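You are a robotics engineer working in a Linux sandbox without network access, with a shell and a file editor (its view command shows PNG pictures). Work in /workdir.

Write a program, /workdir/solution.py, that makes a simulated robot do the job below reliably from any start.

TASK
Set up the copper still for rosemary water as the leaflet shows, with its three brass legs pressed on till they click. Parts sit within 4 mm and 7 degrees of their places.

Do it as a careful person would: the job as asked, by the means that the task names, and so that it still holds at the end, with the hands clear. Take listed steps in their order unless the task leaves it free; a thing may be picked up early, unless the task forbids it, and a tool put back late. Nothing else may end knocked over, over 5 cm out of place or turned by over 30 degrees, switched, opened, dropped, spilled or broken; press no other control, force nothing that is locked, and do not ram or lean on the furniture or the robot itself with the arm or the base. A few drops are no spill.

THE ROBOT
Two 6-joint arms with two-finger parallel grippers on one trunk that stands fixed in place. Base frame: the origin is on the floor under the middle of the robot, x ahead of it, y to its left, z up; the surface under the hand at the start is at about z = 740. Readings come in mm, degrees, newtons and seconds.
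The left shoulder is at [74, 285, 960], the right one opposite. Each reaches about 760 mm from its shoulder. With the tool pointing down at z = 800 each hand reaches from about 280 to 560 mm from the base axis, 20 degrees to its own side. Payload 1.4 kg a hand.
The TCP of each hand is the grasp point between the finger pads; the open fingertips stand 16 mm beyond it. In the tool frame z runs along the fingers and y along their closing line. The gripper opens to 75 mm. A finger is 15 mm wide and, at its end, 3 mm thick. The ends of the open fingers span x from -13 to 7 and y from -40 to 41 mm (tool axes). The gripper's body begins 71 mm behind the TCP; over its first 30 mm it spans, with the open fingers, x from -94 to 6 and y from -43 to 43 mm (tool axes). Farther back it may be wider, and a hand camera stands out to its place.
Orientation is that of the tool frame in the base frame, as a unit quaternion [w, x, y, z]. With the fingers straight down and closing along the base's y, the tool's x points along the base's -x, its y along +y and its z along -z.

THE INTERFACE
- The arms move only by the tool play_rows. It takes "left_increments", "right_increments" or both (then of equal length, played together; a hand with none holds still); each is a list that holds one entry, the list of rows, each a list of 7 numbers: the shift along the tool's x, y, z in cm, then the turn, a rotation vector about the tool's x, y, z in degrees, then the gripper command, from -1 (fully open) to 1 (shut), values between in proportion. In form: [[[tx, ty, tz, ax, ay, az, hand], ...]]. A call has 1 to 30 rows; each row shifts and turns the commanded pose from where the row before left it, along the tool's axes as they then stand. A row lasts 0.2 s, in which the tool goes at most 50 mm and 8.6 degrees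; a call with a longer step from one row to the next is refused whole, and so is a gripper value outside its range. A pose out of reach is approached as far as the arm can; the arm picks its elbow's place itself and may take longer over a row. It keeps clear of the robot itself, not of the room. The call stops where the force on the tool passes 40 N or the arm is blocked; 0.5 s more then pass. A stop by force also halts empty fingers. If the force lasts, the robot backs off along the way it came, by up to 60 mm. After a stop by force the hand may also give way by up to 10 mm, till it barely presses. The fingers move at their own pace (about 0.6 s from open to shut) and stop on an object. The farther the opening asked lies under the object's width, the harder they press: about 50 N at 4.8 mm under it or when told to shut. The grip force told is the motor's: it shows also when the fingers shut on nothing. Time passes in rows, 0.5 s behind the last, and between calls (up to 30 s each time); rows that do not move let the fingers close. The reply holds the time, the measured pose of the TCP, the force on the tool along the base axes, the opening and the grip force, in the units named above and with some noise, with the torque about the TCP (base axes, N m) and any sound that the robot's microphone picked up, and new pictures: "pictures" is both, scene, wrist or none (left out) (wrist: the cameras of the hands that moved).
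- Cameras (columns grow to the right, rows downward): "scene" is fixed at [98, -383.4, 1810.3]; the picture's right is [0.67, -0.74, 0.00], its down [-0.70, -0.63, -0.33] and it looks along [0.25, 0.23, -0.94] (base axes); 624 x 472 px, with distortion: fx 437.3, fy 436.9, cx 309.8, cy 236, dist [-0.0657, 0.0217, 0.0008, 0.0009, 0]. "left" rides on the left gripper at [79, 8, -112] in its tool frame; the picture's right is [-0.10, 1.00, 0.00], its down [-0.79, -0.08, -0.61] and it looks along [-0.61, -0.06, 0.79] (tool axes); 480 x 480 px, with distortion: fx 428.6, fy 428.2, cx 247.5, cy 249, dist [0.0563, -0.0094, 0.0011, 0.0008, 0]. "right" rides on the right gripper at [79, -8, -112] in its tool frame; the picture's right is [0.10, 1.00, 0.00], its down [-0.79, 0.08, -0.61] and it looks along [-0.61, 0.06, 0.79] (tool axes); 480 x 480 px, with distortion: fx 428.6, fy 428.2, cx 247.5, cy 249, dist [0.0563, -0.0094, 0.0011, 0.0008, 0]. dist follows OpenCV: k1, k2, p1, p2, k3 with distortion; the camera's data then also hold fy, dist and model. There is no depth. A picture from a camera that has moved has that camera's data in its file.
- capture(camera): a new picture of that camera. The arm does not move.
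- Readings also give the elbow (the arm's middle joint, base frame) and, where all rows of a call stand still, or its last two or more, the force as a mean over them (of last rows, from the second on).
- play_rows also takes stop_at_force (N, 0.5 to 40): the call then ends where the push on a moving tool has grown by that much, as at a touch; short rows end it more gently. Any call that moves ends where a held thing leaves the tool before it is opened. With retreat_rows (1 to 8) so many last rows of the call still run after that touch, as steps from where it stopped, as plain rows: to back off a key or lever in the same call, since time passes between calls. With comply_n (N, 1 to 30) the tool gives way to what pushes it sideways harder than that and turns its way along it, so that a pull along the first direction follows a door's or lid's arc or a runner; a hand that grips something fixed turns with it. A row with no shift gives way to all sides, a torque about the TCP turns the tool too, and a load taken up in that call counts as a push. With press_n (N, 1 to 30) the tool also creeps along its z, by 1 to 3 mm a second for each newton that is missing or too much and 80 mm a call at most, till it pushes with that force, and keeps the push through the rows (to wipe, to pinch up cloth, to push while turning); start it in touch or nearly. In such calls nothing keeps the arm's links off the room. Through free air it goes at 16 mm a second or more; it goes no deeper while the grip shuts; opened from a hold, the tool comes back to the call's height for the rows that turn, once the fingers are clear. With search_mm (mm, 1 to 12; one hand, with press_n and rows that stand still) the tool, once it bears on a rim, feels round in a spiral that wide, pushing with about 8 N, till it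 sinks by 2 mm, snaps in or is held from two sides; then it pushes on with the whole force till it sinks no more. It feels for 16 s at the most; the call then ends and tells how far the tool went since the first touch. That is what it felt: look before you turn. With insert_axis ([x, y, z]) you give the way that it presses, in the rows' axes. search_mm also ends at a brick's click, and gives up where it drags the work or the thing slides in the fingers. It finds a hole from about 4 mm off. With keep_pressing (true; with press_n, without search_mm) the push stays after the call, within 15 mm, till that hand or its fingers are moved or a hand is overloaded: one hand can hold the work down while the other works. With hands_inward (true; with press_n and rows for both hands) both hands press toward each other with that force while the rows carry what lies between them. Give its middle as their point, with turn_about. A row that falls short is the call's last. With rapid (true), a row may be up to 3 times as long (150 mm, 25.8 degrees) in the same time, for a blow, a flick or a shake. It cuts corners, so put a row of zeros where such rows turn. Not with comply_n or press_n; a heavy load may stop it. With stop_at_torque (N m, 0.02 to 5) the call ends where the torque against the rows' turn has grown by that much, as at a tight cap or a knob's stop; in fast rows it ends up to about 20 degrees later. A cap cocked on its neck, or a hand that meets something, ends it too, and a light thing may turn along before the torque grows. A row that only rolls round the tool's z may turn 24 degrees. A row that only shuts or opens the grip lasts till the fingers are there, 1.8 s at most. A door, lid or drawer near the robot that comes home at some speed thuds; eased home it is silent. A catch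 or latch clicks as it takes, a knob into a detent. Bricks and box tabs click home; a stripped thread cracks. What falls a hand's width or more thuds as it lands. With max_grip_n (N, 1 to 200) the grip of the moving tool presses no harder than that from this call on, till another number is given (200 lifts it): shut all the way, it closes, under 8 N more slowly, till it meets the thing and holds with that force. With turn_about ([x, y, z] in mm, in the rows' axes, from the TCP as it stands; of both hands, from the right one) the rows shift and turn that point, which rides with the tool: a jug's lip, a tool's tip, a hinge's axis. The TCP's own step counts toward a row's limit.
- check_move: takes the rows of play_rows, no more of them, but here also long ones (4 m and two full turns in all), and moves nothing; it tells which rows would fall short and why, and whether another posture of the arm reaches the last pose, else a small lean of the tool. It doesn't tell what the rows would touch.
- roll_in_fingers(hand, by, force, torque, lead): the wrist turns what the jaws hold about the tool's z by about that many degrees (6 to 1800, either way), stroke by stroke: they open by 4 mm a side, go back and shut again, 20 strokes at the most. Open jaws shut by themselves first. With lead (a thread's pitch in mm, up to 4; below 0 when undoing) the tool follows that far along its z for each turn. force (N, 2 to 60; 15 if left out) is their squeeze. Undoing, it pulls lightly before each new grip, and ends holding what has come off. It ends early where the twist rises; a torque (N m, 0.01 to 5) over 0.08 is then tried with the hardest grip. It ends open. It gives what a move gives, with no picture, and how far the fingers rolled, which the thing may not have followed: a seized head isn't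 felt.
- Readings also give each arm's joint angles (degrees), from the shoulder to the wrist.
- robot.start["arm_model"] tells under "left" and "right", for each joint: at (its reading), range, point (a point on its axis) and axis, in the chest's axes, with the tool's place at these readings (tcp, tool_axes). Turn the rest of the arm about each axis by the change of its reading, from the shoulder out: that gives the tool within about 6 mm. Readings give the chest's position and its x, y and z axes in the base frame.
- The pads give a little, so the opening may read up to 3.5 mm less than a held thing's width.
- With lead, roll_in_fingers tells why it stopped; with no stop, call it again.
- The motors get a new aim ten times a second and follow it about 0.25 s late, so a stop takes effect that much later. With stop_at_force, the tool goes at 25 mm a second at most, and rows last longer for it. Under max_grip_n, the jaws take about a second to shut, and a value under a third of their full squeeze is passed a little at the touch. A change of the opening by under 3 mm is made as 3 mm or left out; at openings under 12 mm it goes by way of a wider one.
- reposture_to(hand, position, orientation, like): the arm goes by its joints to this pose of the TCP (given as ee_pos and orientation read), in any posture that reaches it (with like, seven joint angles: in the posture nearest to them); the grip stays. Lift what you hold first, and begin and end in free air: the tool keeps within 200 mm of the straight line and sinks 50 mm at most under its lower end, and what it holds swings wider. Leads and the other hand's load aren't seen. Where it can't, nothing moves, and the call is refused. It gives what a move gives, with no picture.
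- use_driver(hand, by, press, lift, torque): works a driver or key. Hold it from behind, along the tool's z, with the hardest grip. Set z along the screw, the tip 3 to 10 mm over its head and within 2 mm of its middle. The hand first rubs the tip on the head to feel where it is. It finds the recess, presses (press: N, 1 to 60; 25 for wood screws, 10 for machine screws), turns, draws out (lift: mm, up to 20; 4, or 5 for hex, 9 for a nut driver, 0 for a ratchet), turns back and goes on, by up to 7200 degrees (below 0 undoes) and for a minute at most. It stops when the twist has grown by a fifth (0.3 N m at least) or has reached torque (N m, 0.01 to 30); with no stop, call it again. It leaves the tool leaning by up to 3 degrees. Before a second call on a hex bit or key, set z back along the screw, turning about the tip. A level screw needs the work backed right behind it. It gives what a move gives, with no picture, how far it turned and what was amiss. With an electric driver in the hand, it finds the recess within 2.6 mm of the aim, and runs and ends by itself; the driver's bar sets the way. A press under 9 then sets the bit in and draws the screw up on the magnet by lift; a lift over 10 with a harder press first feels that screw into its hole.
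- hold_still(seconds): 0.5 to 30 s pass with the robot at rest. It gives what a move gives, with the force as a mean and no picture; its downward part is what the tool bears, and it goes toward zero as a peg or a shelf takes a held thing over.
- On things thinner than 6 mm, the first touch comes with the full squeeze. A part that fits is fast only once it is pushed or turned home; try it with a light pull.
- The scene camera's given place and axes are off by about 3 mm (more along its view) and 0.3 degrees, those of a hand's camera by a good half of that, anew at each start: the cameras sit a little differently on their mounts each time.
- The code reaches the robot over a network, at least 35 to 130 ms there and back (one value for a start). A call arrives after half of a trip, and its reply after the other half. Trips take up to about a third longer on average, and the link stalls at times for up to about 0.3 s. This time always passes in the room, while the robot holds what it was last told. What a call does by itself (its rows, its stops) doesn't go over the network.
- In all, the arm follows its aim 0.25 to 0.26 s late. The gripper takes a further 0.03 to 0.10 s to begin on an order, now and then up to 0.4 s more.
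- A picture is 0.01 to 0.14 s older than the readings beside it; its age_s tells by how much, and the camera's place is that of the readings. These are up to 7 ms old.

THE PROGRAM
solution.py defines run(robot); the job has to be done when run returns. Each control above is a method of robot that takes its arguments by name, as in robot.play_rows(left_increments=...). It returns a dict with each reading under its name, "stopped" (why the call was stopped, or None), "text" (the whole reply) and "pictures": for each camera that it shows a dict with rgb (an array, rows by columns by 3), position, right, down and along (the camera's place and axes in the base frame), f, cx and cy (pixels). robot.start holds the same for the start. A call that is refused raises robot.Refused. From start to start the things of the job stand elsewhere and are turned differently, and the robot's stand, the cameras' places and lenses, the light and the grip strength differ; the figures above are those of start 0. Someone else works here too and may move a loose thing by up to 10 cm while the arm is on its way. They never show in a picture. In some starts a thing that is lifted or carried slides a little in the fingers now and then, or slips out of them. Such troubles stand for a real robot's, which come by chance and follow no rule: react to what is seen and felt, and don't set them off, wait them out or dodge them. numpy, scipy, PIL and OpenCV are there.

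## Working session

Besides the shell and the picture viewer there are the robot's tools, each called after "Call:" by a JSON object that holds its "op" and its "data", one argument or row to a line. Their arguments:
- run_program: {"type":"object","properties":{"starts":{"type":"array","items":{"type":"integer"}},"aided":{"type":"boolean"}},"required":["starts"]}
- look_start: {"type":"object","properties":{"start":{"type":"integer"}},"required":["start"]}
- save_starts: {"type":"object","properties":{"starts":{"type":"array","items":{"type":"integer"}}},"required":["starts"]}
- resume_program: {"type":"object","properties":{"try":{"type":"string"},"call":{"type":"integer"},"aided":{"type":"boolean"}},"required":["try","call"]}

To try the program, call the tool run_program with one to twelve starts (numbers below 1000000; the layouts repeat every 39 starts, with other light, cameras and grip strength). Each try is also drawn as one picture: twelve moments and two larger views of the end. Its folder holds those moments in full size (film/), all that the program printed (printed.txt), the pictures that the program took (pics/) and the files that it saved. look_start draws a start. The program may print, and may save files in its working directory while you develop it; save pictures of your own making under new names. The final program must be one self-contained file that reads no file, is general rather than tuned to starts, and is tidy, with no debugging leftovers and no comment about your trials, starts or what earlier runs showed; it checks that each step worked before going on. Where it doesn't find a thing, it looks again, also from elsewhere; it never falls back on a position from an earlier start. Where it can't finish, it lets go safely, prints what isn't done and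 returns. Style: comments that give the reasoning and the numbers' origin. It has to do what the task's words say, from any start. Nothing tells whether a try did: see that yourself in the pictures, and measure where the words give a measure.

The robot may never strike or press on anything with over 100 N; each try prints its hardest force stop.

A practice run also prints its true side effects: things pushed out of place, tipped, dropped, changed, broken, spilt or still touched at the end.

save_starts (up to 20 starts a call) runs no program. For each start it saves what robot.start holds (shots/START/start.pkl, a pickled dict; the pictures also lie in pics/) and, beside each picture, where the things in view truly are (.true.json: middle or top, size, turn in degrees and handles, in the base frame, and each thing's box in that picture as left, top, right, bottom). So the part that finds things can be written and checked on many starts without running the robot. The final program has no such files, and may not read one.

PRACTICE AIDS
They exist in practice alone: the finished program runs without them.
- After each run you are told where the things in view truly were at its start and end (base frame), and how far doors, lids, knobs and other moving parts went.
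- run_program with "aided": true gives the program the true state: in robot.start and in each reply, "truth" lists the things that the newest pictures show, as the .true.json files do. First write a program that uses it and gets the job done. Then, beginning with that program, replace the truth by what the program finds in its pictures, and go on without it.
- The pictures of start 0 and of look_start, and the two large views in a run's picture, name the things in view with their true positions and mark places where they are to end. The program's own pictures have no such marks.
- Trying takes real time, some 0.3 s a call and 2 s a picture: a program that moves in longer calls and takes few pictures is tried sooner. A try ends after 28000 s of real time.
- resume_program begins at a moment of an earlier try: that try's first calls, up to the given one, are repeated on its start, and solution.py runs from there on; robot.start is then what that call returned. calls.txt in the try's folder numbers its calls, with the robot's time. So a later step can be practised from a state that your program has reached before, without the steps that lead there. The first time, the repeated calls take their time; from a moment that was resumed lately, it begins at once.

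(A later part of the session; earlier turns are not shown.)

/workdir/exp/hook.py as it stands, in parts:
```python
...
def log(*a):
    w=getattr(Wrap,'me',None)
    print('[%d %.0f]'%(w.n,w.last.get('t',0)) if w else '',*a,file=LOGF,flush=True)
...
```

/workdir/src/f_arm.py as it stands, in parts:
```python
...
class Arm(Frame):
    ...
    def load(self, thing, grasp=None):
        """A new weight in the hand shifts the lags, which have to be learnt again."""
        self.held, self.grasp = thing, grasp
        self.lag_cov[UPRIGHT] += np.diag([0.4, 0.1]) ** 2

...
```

```bash
cd /workdir && ls runs/016_start15/film | head -20; python - <<'E'
import pickle,numpy as np
L=pickle.load(open('/workdir/runs/016_start15/log.pkl','rb'))
last={}
for r in L['replies']:
    for t in r['r'].get('truth') or []:
        if t['name'] in('still plinth','copper coil','dial thermometer','still kit board','still leaflet','copper cooler'):
            c=np.array(t['centre'])
            if t['name'] not in last or np.abs(c-last[t['name']]).max()>3: print(r['n'],t['name'],c,t['yaw'],r['r']['chest position']);last[t['name']]=c
for r in L['replies'][1432:1438]: print(r['n'],r['name'],r['r']['right_ee_pos'],r['r']['right_joint angles'],r['r']['right_elbow'],r['r']['right_force'])
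E
```

```text
00_0s.png
01_85s.png
02_204s.png
03_456s.png
04_868s.png
05_1194s.png
06_1472s.png
07_2021s.png
08_2769s.png
09_3417s.png
10_3989s.png
11_4616s.png
1 still plinth [493. -40. 764.] -90.0 [0.1, -0.1, 959.9]
1 copper cooler [ 616. -426.  778.] 158.0 [0.1, -0.1, 959.9]
1 copper coil [ 541. -470.  787.] 176.0 [0.1, -0.1, 959.9]
1 dial thermometer [ 484. -403.  763.] 156.0 [0.1, -0.1, 959.9]
1431 dial thermometer [ 503. -362.  763.] 165.0 [0.1, -0.1, 959.9]
1433 still plinth [468. -86. 764.] -93.0 [-0.0, 0.1, 959.9]
1433 copper cooler [ 574. -477.  778.] 155.0 [-0.0, 0.1, 959.9]
1433 copper coil [ 496. -560.  765.] -38.0 [-0.0, 0.1, 959.9]
1433 dial thermometer [ 410. -421.  763.] 150.0 [-0.0, 0.1, 959.9]
1434 still plinth [459. -87. 764.] -94.0 [0.2, 0.0, 959.9]
1434 copper cooler [ 557. -480.  778.] 154.0 [0.2, 0.0, 959.9]
1434 copper coil [ 512. -661.  761.] 103.0 [0.2, 0.0, 959.9]
1434 dial thermometer [ 394. -420.  763.] 148.0 [0.2, 0.0, 959.9]
1433 play_rows [433.7, -493.1, 859.7] [-3.5, 68.8, 0.0, 80.6, 87.2, 172.3, -64.7] [325.9, -315.9, 1056.0] [2.6, 0.3, 6.5]
1434 play_rows [411.4, -493.1, 856.4] [-3.6, 64.7, 0.0, 88.3, 79.4, 169.8, -67.0] [318.0, -315.9, 1073.1] [9.5, 1.7, 1.8]
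1435 play_rows [411.2, -493.2, 856.4] [-3.6, 64.7, 0.0, 88.3, 79.3, 169.8, -67.0] [318.0, -315.9, 1073.1] [8.9, 3.3, 1.3]
1436 play_rows [420.5, -495.7, 865.1] [-4.0, 65.9, 0.0, 86.1, 84.6, 173.2, -65.0] [319.9, -318.1, 1067.8] [0.8, 0.7, 0.6]
1437 reposture_to [420.7, -494.8, 864.9] [-3.9, 65.9, 0.0, 86.1, 84.7, 173.2, -65.0] [319.9, -318.1, 1067.8] [-0.5, 0.2, -0.2]
1438 play_rows [326.8, -414.4, 1041.4] [-15.0, -5.9, 0.0, 97.4, 66.4, 102.7, -6.2] [52.9, -297.9, 1222.9] [3.0, -1.2, 1.9]
```

View /workdir/runs/016_start15/film.png

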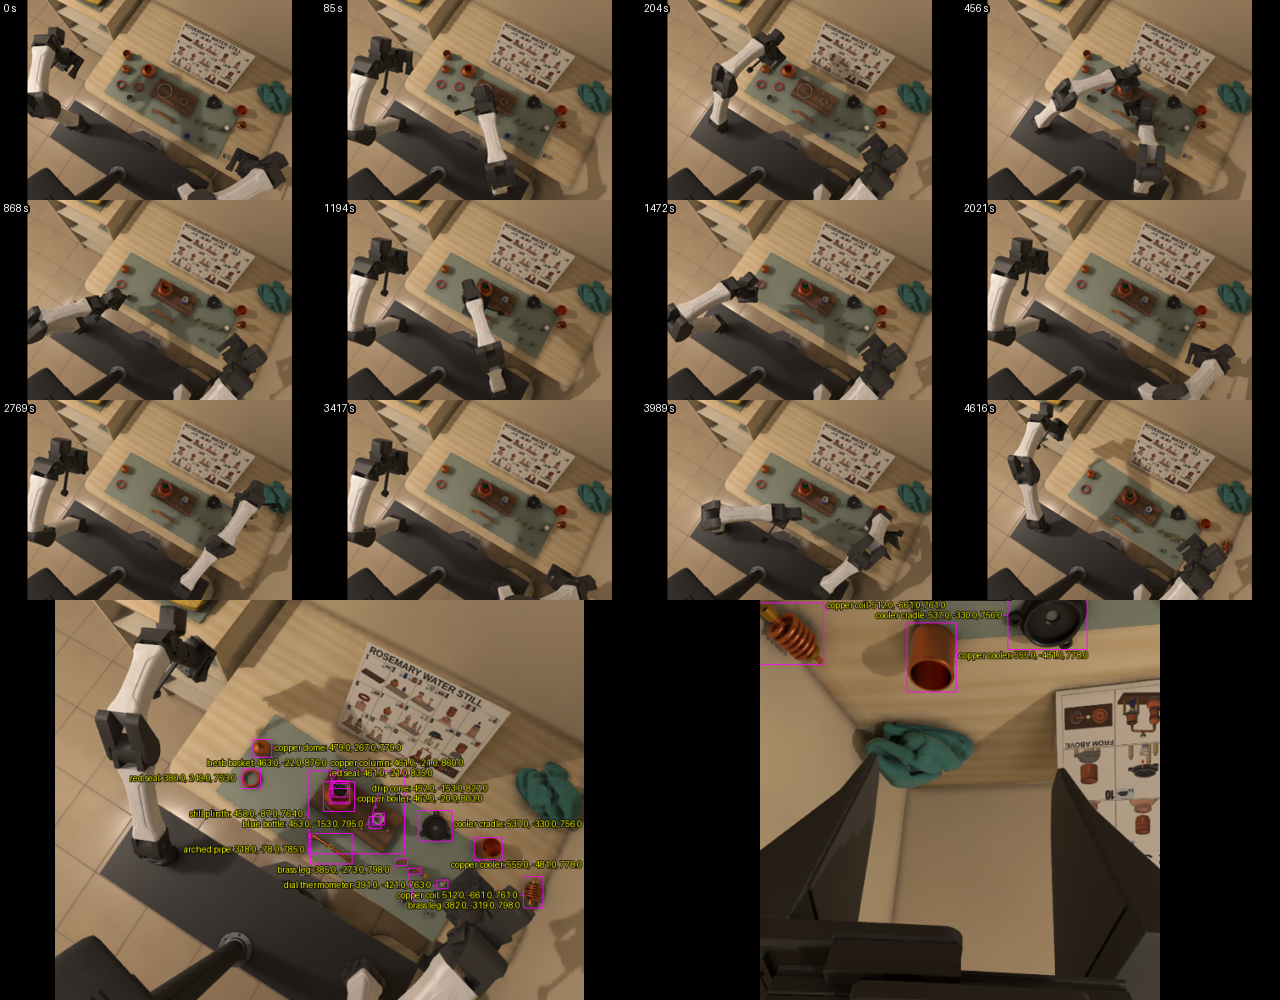

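```bash
cd /workdir; wc -l src/*.py exp/hook.py; cat src/a_kin.py src/b_shape.py
```

```text
   169 src/a_kin.py
   238 src/b_shape.py
   134 src/c_parts.py
   265 src/d_pic.py
   118 src/d_search.py
    68 src/e_belief.py
   239 src/f_arm.py
   201 src/g_cell.py
   119 src/h_plan.py
   186 src/i_survey.py
   327 src/j_build.py
    75 exp/hook.py
  2139 total
import contextlib
import functools
import itertools

import cv2
import numpy as np
from scipy.linalg import block_diag
from scipy.sparse.csgraph import dijkstra
from scipy.spatial import ConvexHull, cKDTree
from scipy.spatial.transform import Rotation

# ----------------------------------------------------------------------------------------------
# Poses are 4x4 matrices (mm) and angles are degrees. A "step" is a shift and a rotation vector
# in a pose's own axes, as in the robot's rows.
# ----------------------------------------------------------------------------------------------
X, Y, Z = np.eye(3)
RAD = np.pi / 180
DOWN = np.diag([-1.0, 1, -1])       # the tool with its fingers down, closing along the base's y


def norm(v):
    return np.sqrt(np.sum(np.square(v), -1))


def unit(v):
    return v / np.maximum(norm(v), 1e-9)[..., None]


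def angle(a, b):
    return np.degrees(np.arccos(np.clip(np.sum(unit(a) * unit(b), -1), -1, 1)))


def skew(v):
    return np.array([[0, -v[2], v[1]], [v[2], 0, -v[0]], [-v[1], v[0], 0]])


def rot(vector):
    return Rotation.from_rotvec(vector, degrees=True).as_matrix()


def about(axis, degrees):
    a, K = np.asarray(degrees, float)[..., None, None] * RAD, skew(axis)
    return np.eye(3) + np.sin(a) * K + (1 - np.cos(a)) * (K @ K)


def swing(a, b):
    """The shortest turn that takes direction a to direction b."""
    axis = np.cross(a, b)
    if norm(axis) < 1e-9:
        axis = np.cross(a, X if abs(unit(a)[0]) < 0.9 else Y)
    return rot(unit(axis) * angle(a, b))


def pose(R=np.eye(3), p=(0, 0, 0)):
    R, p = np.asarray(R, float), np.asarray(p, float)
    T = np.zeros(np.broadcast_shapes(R.shape[:-2], p.shape[:-1]) + (4, 4))
    T[..., :3, :3], T[..., :3, 3], T[..., 3, 3] = R, p, 1
    return T


def inv(T):
    R = np.swapaxes(T[..., :3, :3], -1, -2)
    return pose(R, -(R @ T[..., :3, 3:])[..., 0])


def apply(T, points):
    return np.asarray(points, float) @ np.swapaxes(T[..., :3, :3], -1, -2) + (
        T[:3, 3] if T.ndim == 2 else T[..., None, :3, 3])


def shifted(T, by):
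    return pose(T[..., :3, :3], T[..., :3, 3] + by)


def stepped(T, step):
    return T @ pose(rot(step[..., 3:]), step[..., :3])


def gap(A, B):
    """The step that takes A to B."""
    T = inv(A) @ B
    return np.concatenate([T[..., :3, 3], Rotation.from_matrix(T[..., :3, :3]).as_rotvec(degrees=True)], -1)


def adjoint(T):
    """Turns a small step of T into the same motion as a step of the frame that T is given in."""
    R = T[:3, :3]
    return np.block([[R, skew(T[:3, 3]) @ R * RAD], [np.zeros((3, 3)), R]])


def heading(v):
    return np.degrees(np.arctan2(v[..., 1], v[..., 0]))


def direction(azimuth, elevation=0.0):
    a, e = np.broadcast_arrays(np.multiply(azimuth, RAD), np.multiply(elevation, RAD))
    return np.stack([np.cos(a) * np.cos(e), np.sin(a) * np.cos(e), np.sin(e)], -1)


def grid(*axes):
    """All combinations of the values, one flat array for each axis."""
    return [a.ravel() for a in np.meshgrid(*axes, indexing="ij")]


# ----------------------------------------------------------------------------------------------
# The arm, from its shoulder. These figures are robot.start["arm_model"] turned to the readings
# HOME. The two arms are alike but for the sense of joints 1, 5 and 6; the code counts as the
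# right arm does, and leaves out the idle third entry of the readings.
# ----------------------------------------------------------------------------------------------
HOME = np.array([0.0, 0, 90, 90, 90, 0])
POINTS = np.array([[0.0, 0, 0], [20, 0, 0], [20, 0, 264], [265, 0, 324], [265, 0, 250], [265, 0, 250]])
AXES = np.array([Z, Y, Y, Y, -X, -Z])
TCP_HOME = pose(DOWN, [221, 0, 83.7])
SHOULDER = {"left": pose(p=[60, 300, 960]), "right": pose(p=[60, -300, 960])}
LOW = np.array([-140.0, -88, 2, -88, 2, -118])
HIGH = np.array([140.0, 118, 175, 88, 178, 118])


def forward(q):
    """The tool's pose at joint angles q, and each joint's point and axis."""
    T, points, axes = pose(p=np.zeros(q.shape[:-1] + (3,))), [], []
    for j in range(6):
        points.append(T[..., :3, :3] @ POINTS[j] + T[..., :3, 3])
        axes.append(T[..., :3, :3] @ AXES[j])
        R = about(AXES[j], q[..., j] - HOME[j])
        T = T @ pose(R, POINTS[j] - R @ POINTS[j])
    return T @ TCP_HOME, np.stack(points, -2), np.stack(axes, -2)


def twists(q):
    """Column j is the step of the shoulder's frame that moves the tool as a degree of joint j does."""
    _, points, axes = forward(q)
    return np.c_[np.cross(points, axes) * RAD, axes].T


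def inverse(T):
    """Joint angles (elbow up) for tool poses T; nan where out of reach.

    Joints 2 to 4 are parallel and the axes of 5 and 6 meet, so that point lies in the upright
    plane through the shoulder, which gives joint 1; the rest is a triangle in that plane."""
    R = T[..., :3, :3]
    wrist = T[..., :3, 3] + R @ (DOWN @ (POINTS[5] - TCP_HOME[:3, 3]))
    q1 = np.arctan2(wrist[..., 1], wrist[..., 0])
    out = direction(q1 / RAD)
    lateral = np.einsum("...i,...ij->...j", np.cross(Z, out), R)
    q5 = np.arccos(np.clip(lateral[..., 2], -1, 1))
    q6 = np.arctan2(lateral[..., 0], lateral[..., 1])
    pitch = np.arctan2(-np.sum(R[..., 2] * out, -1), -R[..., 2, 2])
    drop, upper, fore = POINTS[3, 2] - POINTS[4, 2], POINTS[2, 2], POINTS[3] - POINTS[2]
    r = np.sum(wrist * out, -1) + drop * np.sin(pitch) - POINTS[1, 0]
    z = wrist[..., 2] + drop * np.cos(pitch)
    cosine = (r * r + z * z - upper ** 2 - fore @ fore) / (2 * upper * norm(fore))
    bend = np.arccos(np.where(abs(cosine) <= 1, cosine, np.nan))
    q2 = np.arctan2(r, z) - np.arctan2(norm(fore) * np.sin(bend), upper + norm(fore) * np.cos(bend))
    q3 = bend + np.arctan2(fore[2], fore[0])
    q = np.degrees(np.stack([q1, q2, q3, pitch + np.pi - q2 - q3, q5, q6], -1))
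    return (q + 180) % 360 - 180


def gravity_torques(q):
    """N m about each joint, for masses (kg) guessed from the links' sizes; only the trend matters."""
    T, points, axes = forward(q)
    torques = np.zeros(q.shape)
    for mass, at, last in ((1.5, points[..., 1:3, :].mean(-2), 1), (1.0, points[..., 2:4, :].mean(-2), 2),
                           (0.5, points[..., 3, :], 2), (0.4, points[..., 4, :], 3),
                           (0.9, points[..., 4, :] + 70 * T[..., :3, 2], 5)):
        moment = np.cross(at[..., None, :] - points, -Z) * mass * 9.81e-3
        torques += np.sum(moment * axes, -1) * (np.arange(6) <= last)
    return torques


# ----------------------------------------------------------------------------------------------
# Shapes: turned pieces and convex blocks. They give the edges seen from a point (to be matched
# with a picture), what a ray hits (to tell what is hidden) and distances (to keep clear).
# ----------------------------------------------------------------------------------------------
MAT, TABLE, WOOD, COPPER, BRASS, RED, BLUE, STEEL, BLACK, WHITE, HERB, MIRROR, OTHER = range(13)


class Lathe:
    """A profile of (radius, height[, material]) corners turned about the z axis of `at`.

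    It runs outward along the foot, up the outside and inward over the top. A material holds
    from its corner on. A plain piece shows no edge but its silhouette; `trust` weighs its edges."""

    def __init__(self, *corners, at=np.eye(4), plain=False, trust=1.0):
        self.at, self.plain, self.trust = at, plain, trust
        self.rz = np.array([c[:2] for c in corners], float)
        materials = [corners[0][2]]
        for corner in corners[1:-1]:
            materials.append(corner[2] if len(corner) > 2 else materials[-1])
        self.material = np.array(materials)


def rod(start, end, radius, material):
    along = np.subtract(end, start)
    return Lathe((0, 0, material), (radius, 0), (radius, norm(along)), (0, norm(along)),
                 at=pose(swing(Z, along), start), plain=True)


class Hull:
    def __init__(self, corners, material):
        self.corners, self.material = np.array(corners, float), material
        self.planes = np.unique(ConvexHull(self.corners).equations.round(6), axis=0)


class Box(Hull):
    """With a `rounding` (the radius of its edges) a box shows its silhouette as edges."""

    def __init__(self, low, high, material=OTHER, rounding=0.0):
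        self.low, self.high, self.rounding = np.array(low, float), np.array(high, float), rounding
        super().__init__(list(itertools.product(*zip(self.low + rounding / 4, self.high - rounding / 4))), material)


class Shape:
    SPACING = 1.5       # mm between edge samples: about 4 px at the fingers

    def __init__(self, *pieces):
        self.hulls = [p for p in pieces if isinstance(p, Hull)]
        self.lathes = [p for p in pieces if isinstance(p, Lathe)]
        strips = [(p.at[:3, 3], p.at[:3, 2], p.rz[i], p.rz[i + 1], p.material[i], p.trust)
                  for p in self.lathes for i in range(len(p.material))]
        self.origin, self.axis, self.start, self.end, self.material, strip_trust = map(np.array, zip(*strips))
        self.length = norm(self.end - self.start)
        self.normal = unit(self.end - self.start)[:, ::-1] * [1, -1]
        rows = [row for piece in self.lathes for row in self._circles(piece)]
        rows += [row for box in self.hulls if getattr(box, "rounding", 0) for row in self._box_edges(box)]
        self.points, self.tangents, self.face_a, self.face_b, self.sharp, self.rounding, trust = map(
            np.concatenate, zip(*rows))
        counts = (self.length / self.SPACING).round().astype(int) * (self.normal[:, 0] > 0.05)
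        self.limb_strip = np.repeat(np.arange(len(counts)), counts)
        self.limb_share = np.concatenate([(np.arange(n) + 0.5) / max(n, 1) for n in counts])
        self.trust = np.r_[trust, np.tile(strip_trust[self.limb_strip], 2)]
        self.corners = np.concatenate([self.points] + [hull.corners for hull in self.hulls])
        self.low, self.high = self.corners.min(0), self.corners.max(0)
        self.centre = (self.low + self.high) / 2
        self.radius = norm(self.corners - self.centre).max() + 1

    def skin(self):
        """A few points spread evenly over the surface, each the farthest from those before it."""
        points = self.edges(self.centre + [1e4, 0, 0])[0]
        chosen, far = [], norm(points - self.centre)
        for _ in range(48):
            chosen.append(points[far.argmax()])
            far = np.minimum(far, norm(points - chosen[-1]))
        return np.array(chosen)

    def _circles(self, piece):
        """Points on the circle of each corner, with the faces that meet there."""
        normals = unit(np.diff(piece.rz, axis=0))[:, ::-1] * [1, -1]
        closed = np.allclose(piece.rz[0], piece.rz[-1])
        for i, (r, z) in enumerate(piece.rz[:-1] if closed else piece.rz):
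            if r < 0.5:
                continue
            a, b = (i - 1, i) if closed else (max(i - 1, 0), min(i, len(normals) - 1))
            sharp = not piece.plain and (
                a == b or normals[a] @ normals[b] < 0.85 or piece.material[a] != piece.material[b])
            turn = np.linspace(0, 360, max(16, int(2 * np.pi * r / self.SPACING)), endpoint=False)
            out, up = direction(turn) @ piece.at[:3, :3].T, piece.at[:3, 2]
            yield (piece.at[:3, 3] + r * out + z * up, np.cross(up, out), normals[a, 0] * out + normals[a, 1] * up,
                   normals[b, 0] * out + normals[b, 1] * up, np.full(len(out), sharp), np.zeros(len(out)),
                   np.full(len(out), piece.trust))

    def _box_edges(self, box):
        ends = np.array([box.low + box.rounding, box.high - box.rounding])
        for (k, i, j), a, b in itertools.product(((0, 1, 2), (1, 2, 0), (2, 0, 1)), (0, 1), (0, 1)):
            count = int((box.high - box.low)[k] / 3 / self.SPACING + 0.25)
            points, ones = np.zeros((count, 3)), np.ones((count, 1))
            points[:, k] = np.linspace(*ends[:, k], count + 2)[1:-1]
            points[:, i], points[:, j] = ends[a, i], ends[b, j]
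            yield (points, ones * np.eye(3)[k], ones * (2 * a - 1) * np.eye(3)[i], ones * (2 * b - 1) * np.eye(3)[j],
                   np.full(count, False), np.full(count, box.rounding), np.ones(count))

    def edges(self, eye):
        """Points, tangents and whether each is an edge as seen from `eye` (nothing hidden yet)."""
        sight = eye - self.points
        front_a, front_b = np.sum(self.face_a * sight, 1) > 0, np.sum(self.face_b * sight, 1) > 0
        rim = unit(np.cross(self.tangents, sight))
        rim *= (self.rounding * np.sign(np.sum(rim * (self.face_a + self.face_b), 1)))[:, None]
        points, tangents = [self.points + rim], [self.tangents]
        active = [(front_a != front_b) | self.sharp & front_a]
        # A cone's silhouette is the pair of its lines along which the normal is square to the sight.
        i = self.limb_strip
        axis, (nr, nz), run = self.axis[i], self.normal[i].T, (self.end - self.start)[i]
        r, z = (self.start[i] + self.limb_share[:, None] * run).T
        height = np.sum((eye - self.origin[i]) * axis, 1)
        toward = eye - self.origin[i] - height[:, None] * axis
        cosine = (r - nz * (height - z) / nr) / np.maximum(norm(toward), 1e-6)
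        sine = np.sqrt(np.clip(1 - cosine ** 2, 0, 1))
        for sign in (-1, 1):
            out = cosine[:, None] * unit(toward) + sign * sine[:, None] * np.cross(axis, unit(toward))
            points.append(self.origin[i] + r[:, None] * out + z[:, None] * axis)
            tangents.append(unit(run[:, :1] * out + run[:, 1:] * axis))
            active.append(sine > 0)
        return np.concatenate(points), np.concatenate(tangents), np.concatenate(active)

    def hit(self, eye, rays):
        """Distance to, and material of, the first surface along each unit ray from `eye`."""
        distance, material = np.full(len(rays), np.inf), np.full(len(rays), OTHER)
        offset = self.centre - eye
        near = np.flatnonzero(offset @ offset - np.maximum(rays @ offset, 0) ** 2 < self.radius ** 2)
        if not len(near):
            return distance, material
        rays = rays[near]
        with np.errstate(all="ignore"):
            # On a strip nr * r = k - nz * z; squared, this is a quadratic along the ray.
            (nr, nz), e = self.normal.T, eye - self.origin
            ez, dz = np.sum(e * self.axis, 1), rays @ self.axis.T
            dd, ed, ee = 1 - dz * dz, rays @ e.T - ez * dz, np.sum(e * e, 1) - ez * ez
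            k = np.sum(self.normal * self.start, 1) - nz * ez
            a, b, c = nr * nr * dd - (nz * dz) ** 2, nr * nr * ed + k * nz * dz, nr * nr * ee - k * k
            t = (-b - np.sign(nr) * np.sqrt(np.where(nr == 0, 0, b * b - a * c))) / a
            r, z = np.sqrt(ee + t * (2 * ed + t * dd)) - self.start[:, 0], ez + t * dz - self.start[:, 1]
            along = z * nr - r * nz
            t = np.where((t > 0) & (along >= 0) & (along <= self.length) & (abs(r * nr + z * nz) < 0.02), t, np.inf)
            best, kind = t.min(1), self.material[t.argmin(1)]
            for hull in self.hulls:
                slope = hull.planes[:, :3] @ rays.T
                t = -(hull.planes @ np.r_[eye, 1])[:, None] / slope
                enter, leave = np.where(slope < 0, t, -np.inf).max(0), np.where(slope >= 0, t, np.inf).min(0)
                first = (enter < leave) & (enter > 0) & (enter < best)
                best, kind = np.where(first, enter, best), np.where(first, hull.material, kind)
        distance[near], material[near] = best, kind
        return distance, material

    def distance(self, points, reach):
        """How far each point lies outside (negative: inside); `reach` stands for anything farther."""
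        result = np.full(len(points), float(reach))
        near = np.flatnonzero(np.all((points > self.low - reach) & (points < self.high + reach), 1))
        if not len(near):
            return result
        p = points[near]
        z = p @ self.axis.T - np.sum(self.origin * self.axis, 1)
        square = np.sum(p * p, 1)[:, None] - 2 * p @ self.origin.T + np.sum(self.origin ** 2, 1)
        r, z = np.sqrt(np.maximum(square - z * z, 0)) - self.start[:, 0], z - self.start[:, 1]
        (nr, nz), rows = self.normal.T, np.arange(len(p))
        along, out = z * nr - r * nz, r * nr + z * nz
        beyond = along - np.clip(along, 0, self.length)
        nearest = (out * out + 1.01 * beyond * beyond).argmin(1)
        out, beyond = out[rows, nearest], beyond[rows, nearest]
        best = np.hypot(out, beyond) * np.where(out < -abs(beyond), -1, 1)
        for hull in self.hulls:
            best = np.minimum(best, (hull.planes[:, :3] @ p.T + hull.planes[:, 3:]).max(0))
        result[near] = np.minimum(best, reach)
        return result


def trace(scene, rays):
    """Distance, material and index of the first of the (shape, pose) along each ray from the origin."""
    distance, material, index = np.full(len(rays), np.inf), np.full(len(rays), OTHER), np.full(len(rays), -1)
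    for k, (shape, T) in enumerate(scene):
        d, m = shape.hit(-T[:3, 3] @ T[:3, :3], rays @ T[:3, :3])
        first = d < distance
        distance[first], material[first], index[first] = d[first], m[first], k
    return distance, material, index


def distance_to(scene, points, reach):
    flat, best = points.reshape(-1, 3), np.full(points.size // 3, float(reach))
    low, high = flat.min(0), flat.max(0)
    for shape, T in scene:
        centre = apply(T, shape.centre)
        if norm(centre - np.clip(centre, low, high)) < shape.radius + reach:
            best = np.minimum(best, shape.distance((flat - T[:3, 3]) @ T[:3, :3], reach))
    return best.reshape(points.shape[:-1])


# The hand in the tool's frame, after the task's figures and triangulation in the cameras' pictures.
# Sections of a finger: z, x of its back edge, x of its front edge, thickness.
FINGER = np.array([[15, -5, 5.5, 2.6], [10, -12, 6, 3.3], [-7, -26, 6.5, 6.2], [-20, -37, 7, 10.6],
                   [-45, -60, 7, 21], [-62, -94, 7, 26]])


@functools.lru_cache(maxsize=None)
def hand_shape(opening):
    """Fingers and the plate that they run on come first: they are what the hand's camera sees."""
    half = opening / 2
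    fingers = [Hull([(x, sign * (half + y), z) for z, back, front, thick in FINGER[i:i + 2]
                     for x in (back, front) for y in (0, thick)], BLACK)
               for sign in (-1, 1) for i in range(len(FINGER) - 1)]
    wide = max(45, half + 26)
    return Shape(*fingers, Box((-94, -wide, -88), (7, wide, -61), BLACK), Box((-98, -15, -115), (-70, 15, -88), BLACK),
                 Box((64, -22, -134), (102, 22, -98), BLACK), rod((-44, 0, -200), (-44, 0, -88), 30, BLACK),
                 rod((-20, 0, -118), (70, 0, -118), 9, BLACK))


@functools.lru_cache(maxsize=None)
def hand_balls(opening):
    """Rows of x, y, z, radius that fill the hand, the finer the nearer the fingertips."""
    balls = []
    for z in (13.7, 10, 5, -1, -8, -17, -28, -41, -54):
        back, front, thick = (np.interp(-z, -FINGER[:, 0], FINGER[:, k]) for k in (1, 2, 3))
        for x in np.linspace(back + thick / 2, front - thick / 2, 3 if z > 10 else 4):
            balls += [(x, sign * (opening + thick) / 2, z, thick / 2) for sign in (-1, 1)]
    wide = max(45, opening / 2 + 26) - 13
    balls += [(x, y, -74, 15) for x in np.linspace(-81, -6, 4) for y in np.linspace(-wide, wide, 5)]
    balls += [(-44, 0, z, 33) for z in (-110, -140, -170)] + [(-84, 0, -102, 18)]
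    balls += [(x, 0, -118, 12) for x in (0, 20, 40, 60)] + [(83, y, -116, 21) for y in (-7, 7)]
    return np.array(balls)


def link_balls(points, axes):
    """Balls along upper arm, forearm and wrist, and on the motor of joint 5, which sticks out."""
    centres = [points[..., j, :] * (1 - t) + points[..., j + 1, :] * t
               for j, shares in ((1, (0.5, 0.75, 1)), (2, (0.2, 0.4, 0.6, 0.8, 1)), (3, (0.5,))) for t in shares]
    centres.append(points[..., 4, :] - 58 * axes[..., 4, :])
    return np.stack(centres, -2), np.array([45, 45, 55, 55, 50, 45, 42, 42, 38, 40])
```

```bash
cd /workdir; cat src/c_parts.py
```

```text
# ----------------------------------------------------------------------------------------------
# The kit. Each part's frame has its origin under its middle and z up as it sits in the still.
# Overall sizes are the kit's; the profiles were fitted to close pictures of the parts.
# ----------------------------------------------------------------------------------------------
class Kind:
    """grips: zones for the pads, best first: lowest and highest z, width, distance from the axis.
    folds: in how many turns about z it looks alike (0: round). lies: its axis' tilts when lying."""

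    def __init__(self, name, pieces, grips=(), folds=0, lies=(), squeeze=30, stands=True):
        self.name, self.shape, self.grips = name, Shape(*pieces), grips
        self.folds, self.lies, self.squeeze, self.stands = folds, lies, squeeze, stands

    def attitudes(self):
        """The turns in which it may rest, close enough together for its edges to take over."""
        step = min(20, 1200 / self.shape.radius)
        yaws = [np.arange(0, 360 / self.folds, step) if self.folds else [0]] + [
            np.arange(0, 360, step) if tilt < 180 else [0] for tilt in self.lies]
        return np.concatenate([about(Z, yaw) @ about(X, tilt) for yaw, tilt in zip(yaws, (0, *self.lies))])

    def lowest(self, R):
        return (self.shape.corners @ R[2]).min()


def on(x, y=0.0, z=0.0):
    return pose(p=(x, y, z))


TABLE_TOP, BOARD_TOP = 740, 748
BIG_RING, SMALL_RING = on(-68, 0, 20), on(66, 0, 20)
PINS = [pose(p=46 * direction(a)) for a in (0, 120, 240)]
ARCH = np.array([(-67, 0, 20), (-67, 0, 34), (-65.3, 0, 40.5), (-60.5, 0, 45.3), (-54, 0, 47)])
ARCH = np.r_[ARCH, ARCH[::-1] * [-1, 1, 1]]

PLINTH = Kind("plinth", [
    Box((-135, -64.8, 0), (135, 64.8, 19.8), WOOD, 2.8),
    Lathe((45.5, 0, WOOD), (45.5, 7, STEEL), (42.4, 7), (41.1, 4, WOOD), (41.1, 0), at=BIG_RING),
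    Lathe((21.5, 0, WOOD), (21.5, 7, STEEL), (18.9, 7), (17.9, 4.8, WOOD), (17.9, 0), at=SMALL_RING),
    *[Lathe((3.5, 0, WOOD), (3.5, 10.4, STEEL), (2.9, 12), (0, 12), at=SMALL_RING @ pin) for pin in PINS]], folds=1)
HOLDERS = Shape(*[Lathe((outer, 8, MAT), (outer, top), (inner, top), (inner, 8), at=on(x, y), trust=0.3)
                  for x, y, inner, outer, top in ((-105, 67, 4.5, 8.5, 20), (-105, -67, 4.5, 8.5, 20),
                                                  (-110, -265, 6, 11, 20), (-100, -340, 3.5, 8.5, 21),
                                                  (0, -350, 5, 10, 27))])
BOARD = Kind("board", [Box((-160, -400, 0), (160, 400, 8), MAT, 1.5), *HOLDERS.lathes], folds=1)
BOILER = Kind("boiler", [Lathe(
    (0, 0, COPPER), (39.2, 0), (40.1, 1), (40.1, 7.2), (42, 12), (44.8, 17), (46.4, 22), (46.7, 28), (45.3, 34),
    (42.5, 40), (36.5, 46), (25.1, 54), (25.1, 70), (23, 70), (22.3, 53), (43, 28), (38, 3), (0, 3))],
    [(57, 70, 50, 0)], squeeze=40)
BOTTLE = Kind("bottle", [Lathe(
    (0, 0, BLUE), (15.6, 0), (16.8, 1.2), (16.8, 33.6), (9, 41.2), (9, 54), (6, 54), (6, 42), (0, 42))],
    [(43.5, 54, 18, 0), (15, 33, 34, 0)], lies=(90,))
SEAL = Kind("seal", [Lathe((25.7, 0, RED), (29, 0), (29, 11), (22, 11), (22, 8), (25.7, 8), (25.7, 0))],
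            [(5, 11, 8, 25)], squeeze=15)
CONE = Kind("drip cone", [Lathe(
    (0, 0, WHITE), (4.2, 0), (5.2, 1), (5.2, 11), (7.8, 11), (14.3, 22), (15.9, 27), (15.9, 33), (13.8, 33),
    (11.5, 23), (2.5, 13), (0, 13))], [(23, 33, 32, 0)], lies=(66,), squeeze=20, stands=False)
COLUMN = Kind("column", [Lathe(
    (17.4, 0, BRASS), (20, 0), (21.2, 1.2), (21.2, 12, COPPER), (25, 12), (25, 24.2), (25.8, 25.4), (25, 26.6),
    (25, 42.3), (25.8, 43.5), (25, 44.7), (25, 62), (22.9, 62), (22.3, 12, BRASS), (17.4, 12), (17.4, 0))],
    [(42, 62, 50, 0), (24, 44, 50, 0)], lies=(90,))
BASKET = Kind("herb basket", [Lathe(
    (0, 0, MIRROR), (19.4, 0), (20.6, 1.2), (20.6, 28.4, STEEL), (18.1, 28.4), (18.1, 22, HERB), (3, 22, STEEL),
    (3, 48.8, BLACK), (6, 48.8), (6, 63), (4.8, 64), (0, 64))], [(52, 64, 12, 0), (8, 28, 41, 0)], lies=(90, 112))
DOME = Kind("dome", [Lathe(
    (0, 44, COPPER), (17.5, 12, BRASS), (17.5, 0), (20, 0), (21.2, 1.2), (21.2, 12, COPPER), (25.2, 12), (27.2, 17),
    (28.8, 23), (28.2, 29), (25.8, 35), (21.3, 40), (11, 45), (8.6, 47.5), (8, 50, BRASS), (8, 62), (6.3, 62),
    (4.6, 60, COPPER), (4.6, 52), (0, 52))], [(51, 62, 16, 0), (16, 34, 58, 0)], lies=(125, 72))
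LEG = Kind("leg", [Lathe(
    (0, 13, BRASS), (4.2, 13), (4.2, 1.5), (5.5, 0), (7, 0), (7, 92), (4, 92), (4, 99), (2.2, 101), (0, 101))],
    [(70, 92, 14, 0)], lies=(90,), squeeze=60)
CRADLE = Kind("cradle", [
    Lathe((8.2, 0, BLACK), (40.4, 0), (40.4, 5), (34.5, 5), (34.5, 17), (31.9, 17), (30.6, 15), (30.6, 5), (8.2, 5),
          (8.2, 0)),
    *[Lathe((4.8, 0, BLACK), (9, 0), (9, 7), (4.8, 7), (4.8, 0), at=pin) for pin in PINS]],
    [(9, 17, 69, 0), (10, 17, 5, 32)], folds=3)
COOLER = Kind("cooler", [Lathe(
    (4.6, 0, COPPER), (28.4, 0), (29.6, 1.2), (29.6, 56), (30.7, 58), (29.7, 60), (26.7, 60), (26.7, 3), (4.6, 3),
    (4.6, 0))], [(40, 60, 60, 0), (22, 42, 60, 0)], lies=(90,))
COIL = Kind("coil", [
    Lathe((0, 0, COPPER), (3.1, 0), (4.1, 1), (4.1, 18, BRASS), (14.1, 18), (14.1, 23.2), (0, 23.2)),
    Lathe((14, 25.5, COPPER), (19.8, 25.5), (21.8, 29.5), (21.8, 64), (19.8, 68), (14, 68), (14, 25.5), plain=True, trust=0.15),
    Lathe((4.9, 66, COPPER), (4.9, 79.7, BRASS), (8, 79.7), (8, 93), (6.3, 93), (4.5, 91, COPPER), (4.5, 83), (0, 83))],
    [(80, 93, 16, 0), (38, 60, 44, 0)], lies=(90,), stands=False)
PIPE = Kind("pipe", [
    *[rod(a, b, 5.3, COPPER) for a, b in zip(ARCH, ARCH[1:])],
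    Lathe((7, 49, BRASS), (7, 68), (4.6, 68), (3.2, 66.5, COPPER), (3.2, 57), (0, 57)),
    *[Lathe((0, 0, BRASS), (2.5, 0), (3.8, 1.5), (3.8, 10.8), (7.4, 10.8), (7.4, 19.8), (0, 19.8), at=on(x))
      for x in (-67, 67)]], [(55, 68, 14, 0)], folds=2, lies=(90,), squeeze=40, stands=False)
THERMOMETER = Kind("thermometer", [Lathe(
    (0, 0, STEEL), (2.3, 0), (2.3, 13.7), (5.9, 13.7), (5.9, 18.3), (15, 18.3), (15, 28.5), (13.4, 30, WHITE), (0, 30))],
    [(19.5, 30, 30, 0)], lies=(90, 40, 180), squeeze=20, stands=False)

# What stands round the board, from the middle of its underside: table, wall, shelves, a cloth, and
# the wedge that the leaning leaflet stays within however it is turned.
TABLE_SHAPE = Shape(Box((-215, -665, -30), (640, 550, 0), TABLE), rod((385, -550, 0), (385, -550, 75), 125, OTHER))
AROUND = Shape(Box((-900, -900, 0), (900, -660, 900)), Box((150, 590, 0), (900, 900, 250)),
               Hull([(x, y, z) for x, z in ((182, 0), (335, 270), (600, 0), (600, 270)) for y in (-290, 240)], OTHER),
               rod((600, 0, 0), (600, 0, 1), 1, OTHER))
# The robot's own platform and mast, in the base frame.
STAND = Shape(Box((-120, -452, 793), (166, 452, 861)), rod((0, 0, 860), (0, 0, 1500), 45, OTHER),
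              *[rod((60, y, 860), (60, y, 1000), 50, OTHER) for y in (-300, 300)])
# Until the table has been seen, the hands keep above the tallest part and over the near half.
UNSEEN = Shape(Box((168, -900, 700), (900, 900, 860)), rod((168, 0, 700), (168, 0, 701), 1, OTHER))
FAR_HALF = Shape(Box((530, -900, 700), (900, 900, 1020)), Box((0, -900, 700), (900, -600, 1500)), rod((530, 0, 700), (530, 0, 701), 1, OTHER))


class Step:
    """A part and its seat. Each mate names what bears it, a point of that, and the part's point
    that comes to lie there. It slides `depth` mm into its fit, and is lowered `drop` mm in all."""

    def __init__(self, name, kind, mates, depth, drop=0, clicks=False):
        self.name, self.kind, self.mates, self.depth, self.clicks = name, kind, mates, depth, clicks
        self.rise = max(depth, drop) + 18


FOOT = (0, 0, 0)
# The leaflet's steps 2 to 13; its first is the plinth, which stands ready.
STEPS = [
    Step("boiler", BOILER, [("plinth", BIG_RING[:3, 3], FOOT)], 7),
    Step("bottle", BOTTLE, [("plinth", SMALL_RING[:3, 3], FOOT)], 7, 12),
    Step("lower seal", SEAL, [("boiler", (0, 0, 62), FOOT)], 8),
    Step("drip cone", CONE, [("bottle", (0, 0, 43), FOOT)], 11),
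    Step("column", COLUMN, [("lower seal", (0, 0, -1), FOOT)], 12),
    Step("herb basket", BASKET, [("column", (0, 0, 12), FOOT)], 50),
    Step("upper seal", SEAL, [("column", (0, 0, 54), FOOT)], 8, 22),
    Step("dome", DOME, [("upper seal", (0, 0, -1), FOOT)], 12, 23),
    *[Step(f"leg {i + 1}", LEG, [("plinth", (SMALL_RING @ pin)[:3, 3], FOOT)], 12, clicks=True)
      for i, pin in enumerate(PINS)],
    Step("cradle", CRADLE, [(f"leg {i + 1}", (0, 0, 92), pin[:3, 3]) for i, pin in enumerate(PINS)], 9),
    Step("cooler", COOLER, [("cradle", (0, 0, 5), FOOT)], 12),
    Step("coil", COIL, [("cooler", (0, 0, 3), (0, 0, 18))], 18, 75),
    Step("pipe", PIPE, [("dome", (0, 0, 62), (-67, 0, 10.8)), ("coil", (0, 0, 93), (67, 0, 10.8))], 11),
    Step("thermometer", THERMOMETER, [("pipe", (0, 0, 68), (0, 0, 13.7))], 14)]
```

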